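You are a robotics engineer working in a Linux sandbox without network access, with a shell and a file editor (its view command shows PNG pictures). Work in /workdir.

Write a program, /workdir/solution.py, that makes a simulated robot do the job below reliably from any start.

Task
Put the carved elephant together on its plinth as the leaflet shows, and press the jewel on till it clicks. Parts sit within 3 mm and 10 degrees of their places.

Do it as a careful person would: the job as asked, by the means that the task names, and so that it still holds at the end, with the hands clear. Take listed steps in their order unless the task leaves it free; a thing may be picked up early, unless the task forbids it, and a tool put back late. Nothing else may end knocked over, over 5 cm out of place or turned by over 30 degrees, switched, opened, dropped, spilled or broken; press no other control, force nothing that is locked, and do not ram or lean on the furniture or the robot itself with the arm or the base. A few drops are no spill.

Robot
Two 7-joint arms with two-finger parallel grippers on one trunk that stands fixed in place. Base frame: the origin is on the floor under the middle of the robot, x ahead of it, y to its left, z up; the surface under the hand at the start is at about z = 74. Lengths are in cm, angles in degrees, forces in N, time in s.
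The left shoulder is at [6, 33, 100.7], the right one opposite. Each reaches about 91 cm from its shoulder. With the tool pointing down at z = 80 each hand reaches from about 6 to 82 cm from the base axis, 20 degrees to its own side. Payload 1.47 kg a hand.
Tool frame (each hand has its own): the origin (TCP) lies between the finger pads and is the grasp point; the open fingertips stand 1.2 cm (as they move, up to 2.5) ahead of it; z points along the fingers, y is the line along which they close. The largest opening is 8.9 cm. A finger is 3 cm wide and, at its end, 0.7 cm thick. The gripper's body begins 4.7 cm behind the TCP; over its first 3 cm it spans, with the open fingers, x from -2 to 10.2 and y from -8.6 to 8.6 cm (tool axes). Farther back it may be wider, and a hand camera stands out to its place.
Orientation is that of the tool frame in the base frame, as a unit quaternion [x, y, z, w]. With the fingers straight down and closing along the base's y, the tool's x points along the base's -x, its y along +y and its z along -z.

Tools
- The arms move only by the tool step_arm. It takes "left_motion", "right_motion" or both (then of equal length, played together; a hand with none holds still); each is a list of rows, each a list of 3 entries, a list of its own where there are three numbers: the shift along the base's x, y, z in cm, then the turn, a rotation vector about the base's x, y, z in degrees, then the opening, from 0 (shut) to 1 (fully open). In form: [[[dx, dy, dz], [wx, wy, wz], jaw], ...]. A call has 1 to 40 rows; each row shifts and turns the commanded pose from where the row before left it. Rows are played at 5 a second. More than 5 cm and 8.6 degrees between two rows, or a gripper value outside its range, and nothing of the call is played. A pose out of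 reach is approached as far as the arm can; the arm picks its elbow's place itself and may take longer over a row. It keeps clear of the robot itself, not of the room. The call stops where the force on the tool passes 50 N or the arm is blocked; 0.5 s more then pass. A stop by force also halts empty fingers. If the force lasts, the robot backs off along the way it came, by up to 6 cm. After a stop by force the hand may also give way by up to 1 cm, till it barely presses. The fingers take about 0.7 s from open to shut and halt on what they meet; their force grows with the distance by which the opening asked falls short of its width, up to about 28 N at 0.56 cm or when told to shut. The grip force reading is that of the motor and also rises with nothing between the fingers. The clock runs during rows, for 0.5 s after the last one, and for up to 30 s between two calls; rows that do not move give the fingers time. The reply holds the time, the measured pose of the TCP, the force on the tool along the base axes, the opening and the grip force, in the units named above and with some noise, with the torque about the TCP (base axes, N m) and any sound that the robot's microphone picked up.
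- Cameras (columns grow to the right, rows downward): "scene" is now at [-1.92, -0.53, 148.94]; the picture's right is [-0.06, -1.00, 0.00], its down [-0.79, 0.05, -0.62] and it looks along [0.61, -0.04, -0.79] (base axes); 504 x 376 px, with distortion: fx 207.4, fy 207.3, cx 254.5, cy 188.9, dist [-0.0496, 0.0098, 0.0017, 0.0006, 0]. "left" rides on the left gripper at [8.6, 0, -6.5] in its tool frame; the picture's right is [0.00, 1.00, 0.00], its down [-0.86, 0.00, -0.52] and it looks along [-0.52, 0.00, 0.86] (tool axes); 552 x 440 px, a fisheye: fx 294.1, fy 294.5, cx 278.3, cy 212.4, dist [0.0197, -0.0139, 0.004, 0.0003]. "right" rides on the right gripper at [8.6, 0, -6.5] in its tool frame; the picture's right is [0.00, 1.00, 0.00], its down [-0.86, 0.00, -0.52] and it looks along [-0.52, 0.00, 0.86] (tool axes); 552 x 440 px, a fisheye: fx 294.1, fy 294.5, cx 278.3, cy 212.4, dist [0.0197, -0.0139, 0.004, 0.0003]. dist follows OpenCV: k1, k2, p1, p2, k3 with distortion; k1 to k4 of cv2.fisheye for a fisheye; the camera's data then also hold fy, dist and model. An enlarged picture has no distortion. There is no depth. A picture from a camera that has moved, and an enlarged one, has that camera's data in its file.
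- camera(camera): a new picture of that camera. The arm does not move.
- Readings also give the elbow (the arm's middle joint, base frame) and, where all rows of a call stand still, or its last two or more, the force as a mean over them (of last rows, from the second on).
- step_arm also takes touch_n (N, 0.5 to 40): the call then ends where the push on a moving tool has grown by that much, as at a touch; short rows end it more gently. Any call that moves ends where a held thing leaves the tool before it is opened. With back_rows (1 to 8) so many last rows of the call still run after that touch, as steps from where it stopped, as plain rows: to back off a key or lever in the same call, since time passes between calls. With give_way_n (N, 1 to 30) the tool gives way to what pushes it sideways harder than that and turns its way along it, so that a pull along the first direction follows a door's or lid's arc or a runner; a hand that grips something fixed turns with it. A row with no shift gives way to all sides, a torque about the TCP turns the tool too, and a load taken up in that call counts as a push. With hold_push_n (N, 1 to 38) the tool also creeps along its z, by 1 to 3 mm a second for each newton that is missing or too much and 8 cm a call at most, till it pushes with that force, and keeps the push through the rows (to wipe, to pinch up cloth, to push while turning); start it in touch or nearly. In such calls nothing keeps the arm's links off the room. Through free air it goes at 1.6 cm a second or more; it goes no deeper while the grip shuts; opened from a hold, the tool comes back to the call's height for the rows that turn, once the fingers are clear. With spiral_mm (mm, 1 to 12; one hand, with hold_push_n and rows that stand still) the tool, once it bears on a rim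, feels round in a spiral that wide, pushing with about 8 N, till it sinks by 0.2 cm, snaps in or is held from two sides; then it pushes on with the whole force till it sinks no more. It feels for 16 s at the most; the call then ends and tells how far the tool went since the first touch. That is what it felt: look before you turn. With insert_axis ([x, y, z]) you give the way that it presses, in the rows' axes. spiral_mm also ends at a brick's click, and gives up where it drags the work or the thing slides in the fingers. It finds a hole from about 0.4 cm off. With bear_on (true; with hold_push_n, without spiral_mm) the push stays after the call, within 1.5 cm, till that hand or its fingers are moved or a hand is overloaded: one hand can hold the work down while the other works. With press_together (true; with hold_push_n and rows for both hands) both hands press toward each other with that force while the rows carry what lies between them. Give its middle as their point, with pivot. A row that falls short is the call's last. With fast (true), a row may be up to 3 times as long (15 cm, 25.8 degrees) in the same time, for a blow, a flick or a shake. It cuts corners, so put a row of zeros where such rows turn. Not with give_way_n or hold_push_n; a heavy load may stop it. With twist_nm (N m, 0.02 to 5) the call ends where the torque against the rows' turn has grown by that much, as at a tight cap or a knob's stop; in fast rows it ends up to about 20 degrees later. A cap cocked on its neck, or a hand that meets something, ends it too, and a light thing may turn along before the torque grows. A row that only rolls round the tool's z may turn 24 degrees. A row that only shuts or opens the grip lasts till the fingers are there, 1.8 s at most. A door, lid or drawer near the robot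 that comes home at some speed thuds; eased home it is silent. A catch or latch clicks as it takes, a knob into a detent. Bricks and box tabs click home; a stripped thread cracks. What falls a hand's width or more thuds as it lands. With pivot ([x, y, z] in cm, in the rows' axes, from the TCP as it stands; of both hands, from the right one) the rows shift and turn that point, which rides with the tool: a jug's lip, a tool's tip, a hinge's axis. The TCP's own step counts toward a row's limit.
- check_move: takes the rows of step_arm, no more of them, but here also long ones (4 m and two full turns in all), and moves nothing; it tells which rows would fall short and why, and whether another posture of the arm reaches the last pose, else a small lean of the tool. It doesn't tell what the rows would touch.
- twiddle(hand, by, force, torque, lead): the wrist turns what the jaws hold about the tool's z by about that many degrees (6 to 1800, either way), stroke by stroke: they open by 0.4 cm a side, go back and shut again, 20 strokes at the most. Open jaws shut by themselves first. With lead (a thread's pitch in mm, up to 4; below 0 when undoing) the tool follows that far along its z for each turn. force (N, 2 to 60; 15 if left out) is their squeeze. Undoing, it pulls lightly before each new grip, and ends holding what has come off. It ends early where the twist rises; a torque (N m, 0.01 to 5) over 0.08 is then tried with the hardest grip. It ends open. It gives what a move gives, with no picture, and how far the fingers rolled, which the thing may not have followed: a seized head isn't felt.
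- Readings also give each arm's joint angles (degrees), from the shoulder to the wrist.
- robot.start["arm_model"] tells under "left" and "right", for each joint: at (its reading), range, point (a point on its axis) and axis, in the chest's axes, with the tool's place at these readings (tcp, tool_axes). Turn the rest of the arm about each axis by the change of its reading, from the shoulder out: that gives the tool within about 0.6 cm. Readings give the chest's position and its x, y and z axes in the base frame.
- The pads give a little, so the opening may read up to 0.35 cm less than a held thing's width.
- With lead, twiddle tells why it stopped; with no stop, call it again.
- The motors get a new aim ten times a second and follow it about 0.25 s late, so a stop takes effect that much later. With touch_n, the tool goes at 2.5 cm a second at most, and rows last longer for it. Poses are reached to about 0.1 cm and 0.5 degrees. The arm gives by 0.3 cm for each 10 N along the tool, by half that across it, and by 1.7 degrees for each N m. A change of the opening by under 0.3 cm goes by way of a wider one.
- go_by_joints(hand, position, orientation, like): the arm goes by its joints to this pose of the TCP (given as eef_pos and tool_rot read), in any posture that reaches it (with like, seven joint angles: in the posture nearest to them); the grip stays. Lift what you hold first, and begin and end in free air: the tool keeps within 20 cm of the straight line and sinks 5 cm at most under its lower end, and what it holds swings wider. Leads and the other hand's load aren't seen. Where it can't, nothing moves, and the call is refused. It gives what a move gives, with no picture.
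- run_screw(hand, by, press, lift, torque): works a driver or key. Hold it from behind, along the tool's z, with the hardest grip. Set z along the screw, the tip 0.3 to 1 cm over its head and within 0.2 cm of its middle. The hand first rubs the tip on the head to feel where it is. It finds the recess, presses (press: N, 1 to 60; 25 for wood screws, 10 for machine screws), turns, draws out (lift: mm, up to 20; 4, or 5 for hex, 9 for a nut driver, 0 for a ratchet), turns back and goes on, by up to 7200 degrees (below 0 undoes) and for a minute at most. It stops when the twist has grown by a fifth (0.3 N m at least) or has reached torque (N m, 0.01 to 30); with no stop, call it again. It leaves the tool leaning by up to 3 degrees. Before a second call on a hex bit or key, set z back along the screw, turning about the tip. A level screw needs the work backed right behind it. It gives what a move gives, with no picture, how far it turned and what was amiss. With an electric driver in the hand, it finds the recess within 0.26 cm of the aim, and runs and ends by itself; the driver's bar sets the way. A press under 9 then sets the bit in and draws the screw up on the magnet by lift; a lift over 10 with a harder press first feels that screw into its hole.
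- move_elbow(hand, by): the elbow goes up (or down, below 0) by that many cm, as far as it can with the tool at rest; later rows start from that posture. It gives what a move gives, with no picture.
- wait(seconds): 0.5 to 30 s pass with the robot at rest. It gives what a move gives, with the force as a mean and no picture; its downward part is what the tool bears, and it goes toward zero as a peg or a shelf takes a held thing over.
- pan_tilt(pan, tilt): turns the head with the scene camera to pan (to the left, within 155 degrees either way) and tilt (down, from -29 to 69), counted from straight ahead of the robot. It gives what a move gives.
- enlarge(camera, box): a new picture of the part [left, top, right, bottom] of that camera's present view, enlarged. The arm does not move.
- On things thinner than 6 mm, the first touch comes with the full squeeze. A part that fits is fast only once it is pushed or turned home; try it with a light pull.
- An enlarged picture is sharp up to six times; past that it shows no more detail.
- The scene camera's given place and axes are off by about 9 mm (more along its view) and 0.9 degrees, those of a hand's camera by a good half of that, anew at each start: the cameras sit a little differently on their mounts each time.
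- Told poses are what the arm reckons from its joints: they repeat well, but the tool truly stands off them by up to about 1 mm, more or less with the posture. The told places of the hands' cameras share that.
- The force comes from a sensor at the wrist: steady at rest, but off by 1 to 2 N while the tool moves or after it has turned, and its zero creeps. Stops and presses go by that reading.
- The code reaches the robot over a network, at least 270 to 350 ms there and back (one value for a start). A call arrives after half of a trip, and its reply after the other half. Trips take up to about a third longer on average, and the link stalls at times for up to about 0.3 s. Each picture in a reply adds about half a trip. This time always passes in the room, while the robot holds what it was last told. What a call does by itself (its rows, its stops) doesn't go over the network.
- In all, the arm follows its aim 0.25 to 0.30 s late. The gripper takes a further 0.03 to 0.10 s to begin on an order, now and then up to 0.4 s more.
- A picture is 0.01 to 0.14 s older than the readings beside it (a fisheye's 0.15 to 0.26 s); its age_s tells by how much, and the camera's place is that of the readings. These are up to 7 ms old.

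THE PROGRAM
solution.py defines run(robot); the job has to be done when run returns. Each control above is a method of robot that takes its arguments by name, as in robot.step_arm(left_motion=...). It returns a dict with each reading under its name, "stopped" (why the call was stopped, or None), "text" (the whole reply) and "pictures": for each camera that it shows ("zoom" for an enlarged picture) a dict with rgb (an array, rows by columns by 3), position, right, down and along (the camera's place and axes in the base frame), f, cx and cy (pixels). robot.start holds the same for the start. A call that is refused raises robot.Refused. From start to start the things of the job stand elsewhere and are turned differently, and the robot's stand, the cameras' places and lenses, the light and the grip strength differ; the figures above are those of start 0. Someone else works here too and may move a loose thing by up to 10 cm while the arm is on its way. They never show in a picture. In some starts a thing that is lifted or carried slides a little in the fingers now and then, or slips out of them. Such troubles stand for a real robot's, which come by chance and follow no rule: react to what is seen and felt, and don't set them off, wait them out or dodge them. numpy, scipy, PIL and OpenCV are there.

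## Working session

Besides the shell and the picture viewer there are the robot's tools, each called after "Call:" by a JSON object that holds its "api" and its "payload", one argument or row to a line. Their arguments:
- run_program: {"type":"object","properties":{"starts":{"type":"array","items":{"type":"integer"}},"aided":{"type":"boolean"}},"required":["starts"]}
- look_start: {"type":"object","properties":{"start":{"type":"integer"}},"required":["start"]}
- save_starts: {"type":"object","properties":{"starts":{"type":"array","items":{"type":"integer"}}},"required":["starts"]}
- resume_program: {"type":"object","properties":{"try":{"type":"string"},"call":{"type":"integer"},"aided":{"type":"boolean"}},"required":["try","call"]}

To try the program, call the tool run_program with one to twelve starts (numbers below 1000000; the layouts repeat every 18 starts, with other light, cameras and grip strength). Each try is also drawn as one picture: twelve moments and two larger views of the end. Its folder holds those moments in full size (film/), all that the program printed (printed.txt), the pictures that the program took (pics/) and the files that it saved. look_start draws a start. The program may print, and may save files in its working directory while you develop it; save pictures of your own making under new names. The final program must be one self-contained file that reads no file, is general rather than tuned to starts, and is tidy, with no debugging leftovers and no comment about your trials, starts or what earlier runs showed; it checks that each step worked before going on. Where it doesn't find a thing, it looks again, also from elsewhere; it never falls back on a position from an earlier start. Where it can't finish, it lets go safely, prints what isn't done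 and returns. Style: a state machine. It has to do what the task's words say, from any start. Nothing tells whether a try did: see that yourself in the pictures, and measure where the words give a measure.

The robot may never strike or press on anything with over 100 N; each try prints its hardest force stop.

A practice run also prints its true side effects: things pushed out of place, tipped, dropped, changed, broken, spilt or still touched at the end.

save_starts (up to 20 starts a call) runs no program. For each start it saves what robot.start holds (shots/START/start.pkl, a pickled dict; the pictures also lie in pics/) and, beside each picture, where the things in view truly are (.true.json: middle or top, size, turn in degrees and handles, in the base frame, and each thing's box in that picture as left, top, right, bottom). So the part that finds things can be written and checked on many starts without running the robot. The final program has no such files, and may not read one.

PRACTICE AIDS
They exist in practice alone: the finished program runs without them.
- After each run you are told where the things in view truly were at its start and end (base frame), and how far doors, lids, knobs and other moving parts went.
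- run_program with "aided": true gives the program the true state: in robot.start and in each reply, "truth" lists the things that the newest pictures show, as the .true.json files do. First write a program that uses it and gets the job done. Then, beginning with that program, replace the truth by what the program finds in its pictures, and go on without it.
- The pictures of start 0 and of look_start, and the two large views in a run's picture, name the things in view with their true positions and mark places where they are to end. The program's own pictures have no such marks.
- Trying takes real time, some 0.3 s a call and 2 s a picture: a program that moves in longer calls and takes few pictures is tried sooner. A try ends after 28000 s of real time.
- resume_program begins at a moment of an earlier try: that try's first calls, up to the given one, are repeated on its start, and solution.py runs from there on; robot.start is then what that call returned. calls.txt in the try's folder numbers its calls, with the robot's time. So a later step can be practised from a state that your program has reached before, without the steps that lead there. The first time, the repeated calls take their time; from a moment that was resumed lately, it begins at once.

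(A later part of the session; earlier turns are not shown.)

```bash
cd /workdir && ls -la . src dev && wc -l src/*.py && cat src/10_math.py src/20_models.py
```

```text
.:
total 52
drwxr-xr-x 10 agent agent 4096 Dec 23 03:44 .
drwxr-xr-x 22 root  root  4096 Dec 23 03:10 ..
drwxr-xr-x  2 agent agent 4096 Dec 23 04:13 dev
drwxr-xr-x  2 agent agent 4096 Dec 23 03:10 pics
drwxr-xr-x 16 agent agent 4096 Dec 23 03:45 runs
drwxr-xr-x 20 agent agent 4096 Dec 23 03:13 shots
-rw-r--r--  1 agent agent 7850 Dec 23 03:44 solution.py
drwxr-xr-x  2 agent agent 4096 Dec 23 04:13 src
drwxr-xr-x  3 agent agent 4096 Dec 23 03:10 start0
drwxr-xr-x  2 agent agent 4096 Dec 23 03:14 tools
drwxr-xr-x  2 agent agent 4096 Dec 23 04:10 v

dev:
total 84
drwxr-xr-x  2 agent agent 4096 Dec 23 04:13 .
drwxr-xr-x 10 agent agent 4096 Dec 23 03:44 ..
-rw-r--r--  1 agent agent 3305 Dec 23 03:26 ba.py
-rw-r--r--  1 agent agent 1421 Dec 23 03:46 dv.py
-rw-r--r--  1 agent agent 1045 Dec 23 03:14 e1.py
-rw-r--r--  1 agent agent  403 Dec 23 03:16 e2.py
-rw-r--r--  1 agent agent  992 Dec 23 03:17 e3.py
-rw-r--r--  1 agent agent 1023 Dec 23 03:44 e4.py
-rw-r--r--  1 agent agent 1849 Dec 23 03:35 e5.py
-rw-r--r--  1 agent agent 2028 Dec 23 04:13 fake.py
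-rw-r--r--  1 agent agent  758 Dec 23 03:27 ortho0.py
-rw-r--r--  1 agent agent 2818 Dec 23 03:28 rect.py
-rw-r--r--  1 agent agent 1002 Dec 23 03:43 rect2.py
-rw-r--r--  1 agent agent 1319 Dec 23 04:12 t_arm.py
-rw-r--r--  1 agent agent 1913 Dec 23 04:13 t_plan.py
-rw-r--r--  1 agent agent 2630 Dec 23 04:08 t_search.py
-rw-r--r--  1 agent agent 1747 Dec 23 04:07 t_table.py
-rw-r--r--  1 agent agent 6972 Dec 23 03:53 tune.py
-rw-r--r--  1 agent agent 6827 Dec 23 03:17 xlib.py

src:
total 80
drwxr-xr-x  2 agent agent  4096 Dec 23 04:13 .
drwxr-xr-x 10 agent agent  4096 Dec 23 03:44 ..
-rw-r--r--  1 agent agent  9037 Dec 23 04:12 10_math.py
-rw-r--r--  1 agent agent  6461 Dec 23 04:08 20_models.py
-rw-r--r--  1 agent agent  3435 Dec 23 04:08 25_kinds.py
-rw-r--r--  1 agent agent 11897 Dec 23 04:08 30_vision.py
-rw-r--r--  1 agent agent  7201 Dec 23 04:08 35_search.py
-rw-r--r--  1 agent agent 11384 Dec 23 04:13 40_arm.py
-rw-r--r--  1 agent agent 14894 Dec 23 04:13 50_world.py
  245 src/10_math.py
  155 src/20_models.py
   73 src/25_kinds.py
  234 src/30_vision.py
  125 src/35_search.py
  211 src/40_arm.py
  295 src/50_world.py
 1338 total
"""Puts the carved elephant together on its plinth.

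Every part has a small solid model.  Models are matched to the edges in the
pictures to tell where a part lies, how it sits in the fingers and whether it
is seated.  The same models give collision-free grasps, views and ways.  One
hand works while the other watches.  The state machine is at the end.

Units: cm, degrees, N.  A pose is a 4 x 4 matrix.
"""
import itertools
from collections import Counter
from dataclasses import dataclass
from enum import Enum, auto
from functools import cache, cached_property

import cv2
import numpy as np
from scipy.sparse.csgraph import dijkstra
from scipy.spatial import ConvexHull
from scipy.spatial.distance import cdist
from scipy.spatial.transform import Rotation

# ---------------------------------------------------------------- geometry

X, Y, Z = np.eye(3)
SIDES = (1, -1)


def length(v):
    return np.sqrt(np.einsum("...i,...i", v, v))


def unit(v):
    v = np.asarray(v, float)
    return v / np.maximum(length(v), 1e-12)[..., None]


def shift(*xyz):
    pose = np.eye(4)
    pose[:3, 3] = xyz
    return pose


def turn(axis, angle=1.0):
    pose = np.eye(4)
    pose[:3, :3] = cv2.Rodrigues(np.radians(angle) * np.asarray(axis, float))[0]
    return pose


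def turns(axis, angles, point=np.zeros(3)):
    """A stack of turns about one axis through a point."""
    cross, angles = np.cross(np.eye(3), axis), np.radians(angles)[:, None, None]
    poses = np.tile(np.eye(4), (len(angles), 1, 1))
    poses[:, :3, :3] += np.sin(angles) * cross + (1 - np.cos(angles)) * (cross @ cross)
    poses[:, :3, 3] = point - poses[:, :3, :3] @ point
    return poses


def shifted(poses, offsets):
    poses = poses.copy()
    poses[..., :3, 3] += offsets
    return poses


def pose_from(origin, axes):
    return shift(*origin) @ turn(Rotation.from_matrix(np.transpose(axes)).as_rotvec(degrees=True))


def inverse(pose):
    return np.linalg.inv(pose)


def apply(pose, points):
    """Points moved by one pose, or by each of a stack of poses."""
    moved = np.asarray(points, float) @ np.swapaxes(pose[..., :3, :3], -1, -2)
    return moved + (pose[..., None, :3, 3] if moved.ndim == pose.ndim else pose[..., :3, 3])


def rotation_vector(pose):
    return Rotation.from_matrix(pose[..., :3, :3]).as_rotvec(degrees=True)


def twist(pose):
    """A pose as six numbers: its shift and its rotation vector."""
    return np.concatenate([pose[:3, 3], rotation_vector(pose)])


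def untwist(six):
    return shift(*six[:3]) @ turn(six[3:])


def angle_between(a, b):
    return np.degrees(np.arccos(np.clip(np.sum(unit(a) * unit(b), -1), -1, 1)))


def swing(a, b):
    """The shortest turn that takes direction a to direction b."""
    axis = np.cross(a, b)
    if length(axis) < 1e-6:
        axis = np.cross(a, X if abs(unit(a)[0]) < 0.9 else Y)
    return turn(unit(axis), angle_between(a, b))


def about(point, rotation):
    return shift(*point) @ rotation @ shift(*-np.asarray(point))


def heading(pose):
    return np.degrees(np.arctan2(pose[1, 0], pose[0, 0]))


def grid(*axes):
    return np.array(list(itertools.product(*axes)), float)


def box_distance(points, low, high):
    return length(points - np.minimum(np.maximum(points, low), high))


class Shape:
    """A union of convex pieces, each given as (material, points)."""

    def __init__(self, *pieces):
        self.materials = np.array([material for material, _ in pieces])
        self.pieces = [np.asarray(points, float) for _, points in pieces]
        self.points = np.vstack(self.pieces)
        self.lows = np.array([p.min(0) for p in self.pieces])
        self.highs = np.array([p.max(0) for p in self.pieces])
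        self.centre = (self.lows.min(0) + self.highs.max(0)) / 2
        self.radius = length(self.points - self.centre).max()

    @cached_property
    def hulls(self):
        return [ConvexHull(p) for p in self.pieces]

    @cached_property
    def planes(self):
        return [np.unique(h.equations.round(5), axis=0).astype(np.float32) for h in self.hulls]

    @cached_property
    def edges(self):
        """For each edge that is no seam: its end points' numbers, its two faces' planes and its piece."""
        ends, faces, owner, first = [], [], [], 0
        for number, hull in enumerate(self.hulls):
            for corner in range(3):
                other = hull.neighbors[:, corner]
                pair = np.stack([hull.equations, hull.equations[other]], 1)
                keep = (other > np.arange(len(other))) & (length(pair[:, 0] - pair[:, 1]) > 1e-4)
                ends.append(np.delete(hull.simplices, corner, 1)[keep] + first)
                faces.append(pair[keep])
                owner.append(np.full(keep.sum(), number))
            first += len(hull.points)
        ends, faces, owner = np.vstack(ends), np.vstack(faces), np.concatenate(owner)
        middles, seam = self.points[ends].mean(1), np.zeros(len(ends), bool)
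        for number, planes in enumerate(self.planes):
            alike = (owner != number) & (self.materials[owner] == self.materials[number])
            seam |= alike & ((middles @ planes[:, :3].T + planes[:, 3]).max(1) < 0.01)
        return ends[~seam], faces[~seam], owner[~seam]

    @cached_property
    def skin(self):
        """Points spread over the surface."""
        weights = np.array([w for w in grid(*[range(7)] * 3) if w.sum() == 6]) / 6
        points = np.vstack([(weights @ h.points[h.simplices]).reshape(-1, 3) for h in self.hulls])
        points = points[np.argsort(-length(points - self.centre))]
        cells = np.round(points / (0.25 + 0.1 * self.radius))
        return points[np.unique(cells, axis=0, return_index=True)[1]]

    def distance(self, points, reach):
        """Signed distance of the points, never too large; infinite beyond their reach."""
        result = np.full(len(points), np.inf)
        rows = np.flatnonzero(box_distance(points, self.lows.min(0), self.highs.max(0)) < reach)
        points, reach = np.float32(points[rows]), np.broadcast_to(reach, len(result))[rows]
        for low, high, planes in zip(self.lows, self.highs, self.planes):
            outside = box_distance(points, low, high)
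            near = np.flatnonzero(outside < reach)
            for batch in np.array_split(near, 1 + len(near) // 4000):
                gap = (planes[:, :3] @ points[batch].T + planes[:, 3:]).max(0)
                gap = np.where(gap > 0, np.maximum(gap, outside[batch]), gap)
                result[rows[batch]] = np.minimum(result[rows[batch]], gap)
        return result

    def cast(self, eye, rays):
        """How far each ray from the eye goes to each piece; infinite if it misses."""
        depth = np.full((len(rays), len(self.pieces)), np.inf)
        middles = (self.lows + self.highs) / 2 - eye
        near = length(middles) ** 2 - (rays @ middles.T) ** 2 < length(self.highs - self.lows) ** 2 / 4
        for number in np.flatnonzero(near.any(0)):
            planes, rows = self.planes[number], np.flatnonzero(near[:, number])
            slope = rays[rows].astype(np.float32) @ planes[:, :3].T + np.float32(1e-12)
            reach = -(planes[:, :3] @ eye + planes[:, 3]).astype(np.float32) / slope
            enter = np.where(slope < 0, reach, -np.inf).max(1)
            hit = (enter > 0) & (enter < np.where(slope > 0, reach, np.inf).min(1))
            depth[rows[hit], number] = enter[hit]
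        return depth


def box(xs, ys, zs):
    return grid(xs, ys, zs)


def post(*levels):
    """Rectangular levels, each (z, half length, half width)."""
    return np.vstack([box((-a, a), (-b, b), [z]) for z, a, b in levels])


def loft(power, *levels, count=48):
    """Superelliptic levels, each (z, half length, half width)."""
    angle = np.linspace(0, 2 * np.pi, count, endpoint=False)
    ring = np.stack([np.cos(angle), np.sin(angle), 0 * angle], 1)
    ring /= (np.abs(ring) ** power).sum(1, keepdims=True) ** (1 / power)
    return np.vstack([ring * (a, b, 0) + z * Z for z, a, b in levels])


def lathe(*levels, count=24):
    """Round levels, each (z, radius)."""
    return loft(2, *[(z, r, r) for z, r in levels], count=count)


def plate(half, *corners):
    """A polygon of (y, z) corners, drawn out along x."""
    return np.array([(side * half, y, z) for y, z in corners for side in SIDES])


def tube(material, *path):
    """The pieces of a bent rod through the points (x, z, radius)."""
    path = np.array(path, float)
    spine = np.insert(path[:, :2], 1, 0, axis=1)
    rings = [apply(shift(*at) @ turn(Y, np.degrees(np.arctan2(way[0], way[2]))), lathe((0, r), count=16))
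             for at, way, r in zip(spine, np.gradient(spine, axis=0), path[:, 2])]
    return [(material, np.vstack(pair)) for pair in zip(rings, rings[1:])]


def round_hole(z, radius):
    return lathe((z - 0.004, radius), (z + 0.004, radius))


def square_hole(z, a, b):
    return post((z - 0.004, a, b), (z + 0.004, a, b))


def mirrored(material, points):
    return [(material, points * (1, side, 1)) for side in SIDES]


# ------------------------------------------------------------------ models
# A part's origin is where it bears on its carrier, and it goes on along its -z.

PLINTH_TOP = 1.80
LEG_TOP = 4.60
BACK_TOP = 5.60
NECK_TOP = 2.20
HEAD_TOP = 4.40
SADDLE_TOP = 1.30
CUP_TOP = 2.05
HOLDER_TOP = 5.20
LEG_HOLES = grid(SIDES, SIDES, [0]) * (3.00, 1.50, 0)
NECK = np.array([8.10, 0, NECK_TOP])
RUMP = np.array([-4.40, 0, 5.20])
EAR_SLOT = np.array([-0.40, 0.90, HEAD_TOP])
TUSK_SOCKET = shift(2.35, 1.74, 1.10) @ turn(Z, 28.5) @ turn(Y, 82.0)
HOLDER_SLOTS = grid((0, 6.60), [-1.60], [HOLDER_TOP])
TABLE_HALF = np.array([31.8, 45.35, 0])


def plinth_shape():
    return Shape(
        ("dark", loft(3, (0, 9, 5), (0.70, 9, 5), count=72)),
        ("dark", loft(3, (0.70, 8.40, 4.40), (1.60, 8.65, 4.65), (PLINTH_TOP, 8.50, 4.50), count=72)),
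        *[("hole", round_hole(PLINTH_TOP, 0.44) + at) for at in LEG_HOLES])


def leg_shape():
    waist = (2.40, 1.00)
    return Shape(
        ("red", lathe(waist, (LEG_TOP, 1.25))),
        ("red", lathe((1.38, 1.00), waist)),
        ("red", lathe((0, 1.19), (0.40, 1.18), (1, 1.02))),
        ("gold", lathe((1, 1.06), (1.38, 1.05))),
        ("pale", lathe((-1, 0.28), (-0.77, 0.40), (0, 0.40))),
        ("pale", lathe((LEG_TOP, 0.40), (5.16, 0.40), (5.50, 0.24))))


def body_shape():
    return Shape(
        ("red", loft(2.77, (0, 4.90, 2.56), (0.80, 5.25, 2.74), (1.92, 5.60, 2.90), (3.36, 5.47, 2.82),
                     (4.77, 4.64, 2.38), (BACK_TOP, 2.75, 1.43))),
        ("red", loft(2.77, (0.83, 2.69, 1.04), (1.55, 3.32, 1.42), (NECK_TOP, 3.38, 1.50)) + 6.02 * X),
        ("pale", post((BACK_TOP, 0.45, 0.45), (7.68, 0.45, 0.45), (7.90, 0.33, 0.33))),
        ("pale", post((0, 0.55, 0.55), (1.38, 0.55, 0.55), (1.60, 0.43, 0.43)) + NECK),
        ("gold", lathe((-2, 0.82), (-0.13, 0.81), (0, 0.75)) + RUMP),
        ("hole", square_hole(0, 0.34, 0.34) + RUMP),
        *[("hole", round_hole(0, 0.45) + at) for at in LEG_HOLES])


def saddle_shape():
    half, top = 2.30, 0.38
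    ridge, knee, hem = [(1.49, 0), (1.63, top)], [(2.54, -0.74), (2.88, -0.55)], [(2.96, -2.15), (3.32, -2.10)]
    return Shape(
        ("cloth", plate(half, *ridge, *[(-y, z) for y, z in ridge])),
        *mirrored("cloth", plate(half, *ridge, *knee)),
        *mirrored("cloth", plate(half, *knee, *hem)),
        *mirrored("gold", plate(half, *hem, (3.02, -3.01), (3.40, -2.99))),
        ("gold", lathe((top, 1.40), (1.20, 1.40), (SADDLE_TOP, 1.30), count=32)),
        ("hole", square_hole(SADDLE_TOP, 0.49, 0.49)))


def head_shape():
    return Shape(
        ("red", loft(2.60, (0, 1.67, 1.60), (0.71, 2.11, 2.03), (1.79, 2.28, 2.19), (2.91, 2.29, 2.19),
                     (3.86, 2.08, 1.98), (HEAD_TOP, 1.72, 1.65))),
        *tube("red", (1.75, 2.26, 1.06), (2.87, 1.62, 0.87), (3.66, 1.13, 0.77), (4.25, 1.08, 0.74),
              (5.01, 1.38, 0.68), (5.50, 2.08, 0.64), (5.62, 2.96, 0.58), (5.36, 3.95, 0.52),
              (5.11, 4.82, 0.46), (5.29, 5.33, 0.44), (5.68, 5.60, 0.45)),
        *mirrored("gold", apply(TUSK_SOCKET, lathe((-1.30, 0.62), (-0.10, 0.61), (0, 0.57)))),
        *mirrored("hole", apply(TUSK_SOCKET, round_hole(0, 0.34))),
        *mirrored("hole", square_hole(0, 0.29, 0.49) + EAR_SLOT),
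        ("hole", square_hole(0, 0.59, 0.59)))


def tusk_shape():
    return Shape(
        ("ivory", lathe((0, 0.43), (1.19, 0.42), (2.33, 0.36), (3.36, 0.25), (4.18, 0.07))),
        ("pale", lathe((-1.10, 0.19), (-0.90, 0.30), (0, 0.30))))


def ear_shape():
    half, crown, pit, chin, cheek = 0.24, (1.42, 1.47), (0.91, 0), (1.24, -0.21), (1.49, -0.96)
    return Shape(
        ("red", post((0, half, 0.45), (-0.78, half, 0.45), (-1.00, 0.14, 0.34))),
        ("red", plate(half, (-0.53, 0), (-0.56, 0.61), (0.41, 1.19), crown, pit)),
        ("red", plate(half, pit, crown, chin)),
        ("red", plate(half, chin, crown, cheek)),
        ("red", plate(half, crown, (2.47, 1.37), (3.41, 0.68), (3.77, -0.47), (3.47, -1.87), (2.74, -3.07),
                      (2.20, -3.45), (1.89, -3.44), (1.46, -2.94), cheek)))


def tail_shape():
    return Shape(
        ("red", post((0, 0.30, 0.29), (-0.74, 0.30, 0.29), (-0.97, 0.18, 0.17))),
        ("red", post((0, 0.55, 0.54), (0.89, 0.55, 0.54))),
        *tube("red", (-0.35, 0.60, 0.33), (-0.93, 0.62, 0.36), (-1.49, 0.25, 0.35), (-1.83, -0.37, 0.32),
              (-1.93, -1.14, 0.28), (-1.94, -1.98, 0.30), (-2.04, -2.80, 0.45), (-2.11, -3.23, 0.42),
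              (-2.17, -3.68, 0.20), (-2.19, -3.82, 0.08)))


def cup_shape():
    petal = np.vstack([lathe((z, r), count=12) + x * X for z, r, x in
                       ((0, 0.31, 0.90), (0.43, 0.43, 1.38), (1.06, 0.55, 1.55), (1.95, 0.54, 1.55),
                        (CUP_TOP, 0.51, 1.55))])
    return Shape(
        ("pale", lathe((0, 1.19), (1.20, 1.85), (CUP_TOP, 1.80))),
        *[("pale", apply(turn(Z, 30 * k), petal)) for k in range(12)],
        ("pale", lathe((CUP_TOP, 0.30), (2.84, 0.30), (3.00, 0.22))))


def jewel_shape():
    foot, neck = (0.32, 0.81), (2.60, 0.49)
    return Shape(
        ("gold", lathe((0, 0.80), foot)),
        ("gold", lathe(foot, (0.73, 1.01), (1.38, 1.15), (1.98, 0.99), neck)),
        ("gold", lathe(neck, (3.30, 0.08))),
        ("hole", round_hole(0, 0.33)))


def ear_holder_shape():
    return Shape(
        ("oak", post((0, 9.50, 3.50), (1, 9.50, 3.50))),
        ("oak", post((1, 9.50, 0.90), (HOLDER_TOP, 9.50, 0.90)) - 1.60 * Y),
        ("hole", square_hole(0, 0.33, 0.33) + HOLDER_SLOTS[1] * (-1, 1, 1)))


def tusk_rest_shape():
    return Shape(
        ("oak", post((0, 2.80, 5.00), (0.80, 2.80, 5.00))),
        *[("oak", post((0.80, 0.30, 5.00), (1.82, 0.30, 5.00)) + x * X) for x in (-2.08, 1.30)])


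def leg_holder_shape():
    return Shape(
        ("oak", post((0, 10.2, 2.80), (2, 10.2, 2.80))),
        *[("hole", round_hole(2, 0.45) + k * 2.60 * X) for k in (-3, -1, 1, 3)])


def leaflet_shape():
    return Shape(("paper", apply(turn(Y, 26.0), box((0, 0.40), (-21.0, 21.0), (0, 29.7)))))


def table_shape():
    return Shape(("table", post((-0.05, *TABLE_HALF[:2]), (0, *TABLE_HALF[:2]))))


def finger_shape():
    """Its origin is in the plane of the pad, at the tip; y points outward."""
    return Shape(
        ("black", box((-1.60, 1.60), (0, 0.72), (-4.10, 0))),
        ("black", box((-0.85, 0.85), (0.40, 1.38), (-5.30, -0.80))),
        ("black", box((-1.50, 1.50), (0.50, 1.80), (-6.00, -4.10))))
```

```bash
cd /workdir && cat src/25_kinds.py src/30_vision.py
```

```text
@dataclass(eq=False)
class Kind:
    """A sort of thing.

    rests: its directions that may point down when it lies about.
    period: the least turn about its z that makes no difference.
    grips: where the pads may touch it, as (middle, closing direction, width, cost).
    depth: how far it slides onto its carrier.
    """
    name: str
    shape: Shape
    rests: tuple = (-Z,)
    period: int = 360
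    grips: tuple = ()
    depth: float = 0.0

    @property
    def step(self):
        """The spacing of the places at which it is sought."""
        return min(0.25 + 0.07 * self.shape.radius, 1.5)

    @cached_property
    def spins(self):
        return np.array([turn(Z, angle) for angle in range(0, 360, self.period)])

    def resting(self, down, yaw=0):
        """The pose in which it rests on a level surface, with its middle over the origin."""
        pose = turn(Z, yaw) @ swing(down, -Z)
        return shift(*-apply(pose, self.shape.centre)[:2], -apply(pose, self.shape.points)[:, 2].min()) @ pose

    def resting_poses(self, rests):
        step = 12 if self.shape.radius > 6 else 15
        return [self.resting(down, yaw) for down in rests
                for yaw in range(0, self.period if abs(unit(down)[2]) == 1 else 360, step)]

    def places(self, middle, half):
        return middle + grid(*[np.arange(-h, h + 1e-6, self.step) for h in half])


def fan(middle, closing, axis, angles, width, cost, cost_per_degree):
    """Grips whose closing direction is turned about an axis by each of the angles."""
    return [(middle, apply(turn(axis, a), closing), width, cost + cost_per_degree * abs(a)) for a in angles]


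ROUND = 15
PLINTH = Kind("plinth", plinth_shape(), period=180)
LEG = Kind("leg", leg_shape(), (-Z, X), ROUND, depth=1.0,
           grips=[((0, 0, 4.3), Y, 2.5, 0), ((0, 0, 0.5), Y, 2.4, 1)])
BODY = Kind("body", body_shape(), (-Z, Y, -Y), depth=0.9,
            grips=[((0.3, 0, 2.2), Y, 5.8, 0)])
SADDLE = Kind("saddle", saddle_shape(), (-Z, Z, X, Y), 180, depth=2.3,
              grips=[((0, 0, -2.1), Y, 6.8, 0), ((0, 0, 0.2), X, 4.6, 0.5), ((0, 0, 1.0), Y, 2.8, 1)])
HEAD = Kind("head", head_shape(), (-Z, Y, -Y, -X, Z - 0.25 * X), depth=1.6,
            grips=fan((0, 0, 2.4), Y, Z, (-45, 0, 45), 4.5, 0, 0.05) + [((0, 0, 2.2), Z, 4.4, 0.5)])
TUSK = Kind("tusk", tusk_shape(), (X,), ROUND, depth=1.1,
            grips=[((0, 0, 1.0), Y, 0.85, 0), ((0, 0, 2.0), Y, 0.8, 1.5), ((0, 0, -0.6), Y, 0.6, 1.5)])
EAR = Kind("ear", ear_shape(), (X, -X), depth=1.0,
           grips=[((0, 1.7, 0.8), X, 0.55, 0), ((0, 2.5, -2.0), X, 0.55, 1.5), ((0, 2.0, -1.0), Z, 4.9, 1.5)])
TAIL = Kind("tail", tail_shape(), (Y, -Y), depth=1.0,
            grips=fan((-2.03, 0, -2.7), X, Z, range(-75, 91, 15), 0.9, 1, 0.005)
            + [((0, 0, 0.65), Y, 1.1, 0), ((0, 0, -0.04), Z, 1.86, 2)])
CUP = Kind("cup", cup_shape(), (-Z, Z + 0.5 * X, X), 30, depth=1.0,
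           grips=[((0, 0, 1.5), Y, 4.2, 0), ((0, 0, 1.5), apply(turn(Z, 15), Y), 4.1, 0), ((0, 0, 2.7), Y, 0.6, 2)])
JEWEL = Kind("jewel", jewel_shape(), (-Z, X - 0.2 * Z, X + 0.25 * Z), ROUND, depth=0.95,
             grips=[((0, 0, 1.4), Y, 2.3, 0)])
EAR_HOLDER = Kind("ear holder", ear_holder_shape())
TUSK_REST = Kind("tusk rest", tusk_rest_shape())
LEG_HOLDER = Kind("leg holder", leg_holder_shape(), period=180)
LEAFLET = Kind("leaflet", leaflet_shape())
TABLE = Kind("table", table_shape())
FINGER = Kind("finger", finger_shape())


# ------------------------------------------------------------------ vision

# How light, red and yellow each material looks beside the table top.
LOOKS = {
    "table": (0, 0, 0), "room": (-0.1, -0.3, -0.45), "paper": (0.4, -0.35, -0.45),
    "red": (-0.6, 1.2, -0.1), "cloth": (-0.4, 2.2, -0.4), "gold": (0, 0.35, 1.2),
    "pale": (0.05, 0, 0.1), "ivory": (0.3, -0.15, -0.2), "oak": (-0.35, 0.2, 0.1),
    "dark": (-0.8, -0.1, -0.5), "black": (-1.5, -0.4, -0.5), "hole": (-2.2, 0.5, 0),
}
CHANNELS = np.array([[1 / 3, 1 / 3, 1 / 3], [2.5, -2.5, 0], [0, 1.5, -1.5]], np.float32)


class Thing:
    """Something with a pose relative to its parent.  Without a kind it is a bare frame."""

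    def __init__(self, kind=None, local=np.eye(4), parent=None):
        self.kind, self.shape, self.local, self.parent = kind, kind and kind.shape, local, parent

    @property
    def pose(self):
        return self.local if self.parent is None else self.parent.pose @ self.local

    @property
    def centre(self):
        return apply(self.pose, self.shape.centre)

    def put(self, pose, parent=None):
        self.parent, self.local = parent, pose if parent is None else inverse(parent.pose) @ pose

    def rides_on(self, other):
        return self is other or (self.parent is not None and self.parent.rides_on(other))


@dataclass
class Outline:
    """Sample points on the visible edges of a thing."""
    points: np.ndarray
    pixels: np.ndarray
    normals: np.ndarray
    contrasts: np.ndarray
    edges: np.ndarray
    share: float


def edge_evidence(steps, contrasts):
    """Strength of colour steps, chiefly of those that go the expected way."""
    trust = 0.8 * np.minimum(1, length(contrasts) / 0.7)
    return trust * np.maximum(0, (steps * unit(contrasts)).sum(-1)) + (1 - trust) * length(steps)


class View:
    """A picture without distortion, with the robot's state at that moment.

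    The lens rides on a frame whose told pose may be a little off: by the wobble.
    """

    def __init__(self, lens, focal, centre, size, rgb=None, frozen=None, spheres=None, wobble=None):
        self.lens, self.focal, self.centre, self.size = lens, focal, np.array(centre), np.array(size)
        self.rgb, self.frozen = rgb, frozen or {}
        self.spheres = np.zeros((0, 4)) if spheres is None else spheres
        self.wobble = wobble or Thing()

    @cached_property
    def colours(self):
        return np.log(cv2.GaussianBlur(self.rgb.astype(np.float32), (0, 0), 0.8) + 14) @ CHANNELS.T

    def chain(self, thing):
        """The pose of a thing in this picture, and those of the frames that carry it."""
        if thing is None:
            return np.eye(4), {}
        pose, frames = self.chain(thing.parent)
        pose = frames[thing] = pose @ self.frozen.get(thing, thing.local)
        if thing is self.lens.parent:
            pose = frames[self.wobble] = pose @ self.wobble.local
        return pose, frames

    def pose(self, thing=None):
        return self.chain(thing or self.lens)[0]

    def project(self, points):
        seen = apply(inverse(self.pose()), points)
        return self.centre + self.focal * seen[..., :2] / np.maximum(seen[..., 2:], 1e-3)

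    def margin(self, pixels):
        return np.minimum(pixels, self.size - 1 - pixels).min(-1)

    def contains(self, pixels, margin=3):
        return self.margin(pixels) > margin

    def scale(self, points):
        """Pixels per cm at the points."""
        return self.focal / np.maximum(apply(inverse(self.pose()), points)[..., 2], 2)

    def behind_robot(self, points):
        eye = self.pose()[:3, 3]
        spheres = self.spheres[length(self.spheres[:, :3] - eye) > self.spheres[:, 3] + 2]
        along = unit(points - eye) @ (spheres[:, :3] - eye).T
        aside = length(spheres[:, :3] - eye) ** 2 - along ** 2
        return ((aside < spheres[:, 3] ** 2) & (along > 0) & (along < length(points - eye)[:, None])).any(1)

    def outline(self, thing, scene, spacing, margin=3):
        shape, pose, eye = thing.shape, self.pose(thing), self.pose()[:3, 3]
        ends, faces, owner = shape.edges
        facing = faces[..., :3] @ apply(inverse(pose), eye) + faces[..., 3] > 0
        sharp = (faces[:, 0, :3] * faces[:, 1, :3]).sum(1) < 0.62
        edges = np.flatnonzero((facing[:, 0] != facing[:, 1]) | (facing.all(1) & sharp))
        first, last = (apply(pose, shape.points[ends[edges, k]]) for k in (0, 1))
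        runs = self.project(last) - self.project(first)
        lengths = np.minimum(length(runs), 3000) + 1e-9
        stations = np.arange(spacing / 2, lengths.sum(), spacing)
        rows = np.searchsorted(np.cumsum(lengths), stations)
        left = (np.cumsum(lengths)[rows] - stations) / lengths[rows]
        points, edges = last[rows] + (first - last)[rows] * left[:, None], edges[rows]
        pixels, normals = self.project(points), unit(runs[rows, ::-1] * (1, -1))
        outward = self.project(points + 0.01 * faces[edges, :, :3].sum(1) @ pose[:3, :3].T) - pixels
        normals *= np.where((normals * outward).sum(1) < 0, -1, 1)[:, None]

        rays, depth = unit(points - eye), length(points - eye)
        gap, beyond = np.full(len(rays), np.inf), np.full(len(rays), "room", "U5")
        material, crease, own = shape.materials[owner[edges]], facing[edges].all(1), None
        for other in [thing] + [t for t in scene if t is not thing]:
            back = inverse(self.pose(other))
            middle = apply(self.pose(other), other.shape.centre) - eye
            near = np.flatnonzero(middle @ middle - (rays @ middle) ** 2 < other.shape.radius ** 2 + 0.1)
            near = near if own is None else near[own[near]]
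            if len(near):
                hits = other.shape.cast(apply(back, eye), rays[near] @ back[:3, :3].T) - depth[near, None]
                if other is thing:
                    hits[np.arange(len(near)), owner[edges[near]]] = np.inf
                closer = hits.min(1) < gap[near]
                gap[near[closer]] = hits.min(1)[closer]
                beyond[near[closer]] = other.shape.materials[hits.argmin(1)[closer]]
            if other is thing:
                own = (gap > -0.06) & ((beyond != material) | (gap > np.where(crease, 0.05, 0.5)))
        keep = own & (gap > -0.12) & self.contains(pixels, margin) & ~self.behind_robot(points)
        contrasts = np.array([np.subtract(LOOKS[b], LOOKS[m]) for m, b in zip(material[keep], beyond[keep])])
        contrasts = contrasts.reshape(-1, 3) * (~crease | (material == "hole"))[keep, None]
        return Outline(points[keep], pixels[keep], normals[keep], contrasts, edges[keep],
                       keep.sum() / max(own.sum(), 1))

    def edges_across(self, outline, reach):
        """Offsets (pixels) and strengths of the picture's edges across each sample."""
        offsets = np.arange(-int(reach) - 3, int(reach) + 4)
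        spots = outline.pixels[:, None] + outline.normals[:, None] * offsets[:, None]
        along = outline.normals[:, None, ::-1] * (1, -1)
        profile = sum(cv2.remap(self.colours, (spots + k * along).astype(np.float32), None, cv2.INTER_LINEAR,
                                borderMode=cv2.BORDER_REPLICATE) for k in (-2, 0, 2)) / 3
        steps = profile[:, 3:] - profile[:, :-3]
        evidence = edge_evidence(steps, outline.contrasts[:, None])
        before, here, after = evidence[:, :-2], evidence[:, 1:-1], evidence[:, 2:]
        peak = (here > before) & (here >= after)
        fine = np.where(peak, 0.5 * (before - after) / np.minimum(before + after - 2 * here, -1e-6), 0)
        toward_light = 0.6 * steps[:, 1:-1, 0]  # on a logarithmic scale a blurred edge seems to lie in the dark
        return offsets[1:-4] + 1.5 + fine + toward_light, here * peak

    def support(self, thing, scene):
        """How well the picture bears out a thing's pose (0 to 1), and the share of it in sight."""
        outline = self.outline(thing, scene, 4)
        if len(outline.points) < 6:
            return 0.0, 0.0
        blur = 0.8 + 0.025 * self.scale(outline.points.mean(0))
        offsets, strength = self.edges_across(outline, 3 * blur)
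        needed = 0.04 + 0.08 * np.minimum(length(outline.contrasts), 1.5)[:, None]
        found = np.minimum(strength / needed / 2, 1) * np.exp(-0.5 * (offsets / blur) ** 4)
        return found.max(1).mean(), outline.share


class Slack:
    """How far a frame may be from a given local pose: six deviations, in the axes of `frame`."""

    def __init__(self, thing, deviations, local=None, frame=np.eye(4)):
        self.thing, self.frame = thing, frame
        self.deviations = np.repeat(deviations, 3) if len(deviations) == 2 else np.array(deviations)
        self.rest = (thing.local if local is None else local) @ frame

    def offset(self):
        return twist(inverse(self.rest) @ self.thing.local @ self.frame)

    def move(self, six):
        self.thing.local = self.thing.local @ self.frame @ untwist(six) @ inverse(self.frame)


def sensitivity(view, thing, outline, slacks):
    """By how many pixels each sample moves across its edge for each freedom of the slacks."""
    camera, carrying_lens = view.chain(view.lens)
    carrying_thing = view.chain(thing)[1]
    seen = apply(inverse(camera), outline.points)
    lean = -(outline.normals * seen[:, :2]).sum(1) / seen[:, 2]
    pull = np.column_stack([outline.normals, lean]) * view.focal / seen[:, 2:] @ camera[:3, :3].T
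    table = np.zeros((len(pull), len(slacks), 6))
    for column, slack in enumerate(slacks):
        for sign, frames in ((1, carrying_thing), (-1, carrying_lens)):
            if slack.thing in frames:
                frame = frames[slack.thing] @ slack.frame
                force = pull @ frame[:3, :3]
                moment = np.radians(np.cross(apply(inverse(frame), outline.points), force))
                table[:, column] += sign * np.hstack([force, moment])
    return table.reshape(len(pull), -1)


def match(views, things, slacks, scene, reach):
    """Moves the slack frames till the things' outlines lie on edges, sought within reach (cm)."""
    stiffness = np.concatenate([slack.deviations for slack in slacks]) ** -2.0
    for span in np.geomspace(reach, 0.08, 2 + (reach > 0.15) + (reach > 0.6)):
        terms = []
        for view, thing in itertools.product(views, things):
            outline = view.outline(thing, scene, np.clip(view.scale(view.pose(thing)[:3, 3]) / 6, 3, 8))
            if len(outline.points) > 3:
                scale = view.scale(outline.points.mean(0))
                offsets, strength = view.edges_across(outline, 2 + span * scale)
                terms.append((sensitivity(view, thing, outline, slacks), offsets,
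                              np.minimum(strength, 0.7) ** 2, scale))
        start = np.concatenate([slack.offset() for slack in slacks])
        step = np.zeros(len(start))
        for fraction in np.geomspace(0.5, 0.15, 7):
            matrix, vector = np.diag(stiffness), -stiffness * start
            for table, offsets, strength, scale in terms:
                blur = 0.6 + fraction * span * scale
                odds = strength * np.exp(-0.5 * ((offsets - (table @ step)[:, None]) / blur) ** 2)
                total = odds.sum(1) + 1e-12
                weighted = table.T * total / (total + 0.01) / (1 + (0.04 + 0.5 * fraction * span) * scale) ** 2
                matrix = matrix + weighted @ table
                vector = vector + weighted @ ((odds * offsets).sum(1) / total)
            step = np.linalg.solve(matrix, vector)
        for slack, six in zip(slacks, step.reshape(-1, 6)):
            slack.move(six)


def support(views, thing, scene):
    """Support for a thing's pose over several views, and the largest share of it in sight."""
    scores, shares = np.array([(0, 0)] + [view.support(thing, scene) for view in views]).T
    return scores @ shares / max(shares.sum(), 1e-9), shares.max()
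```

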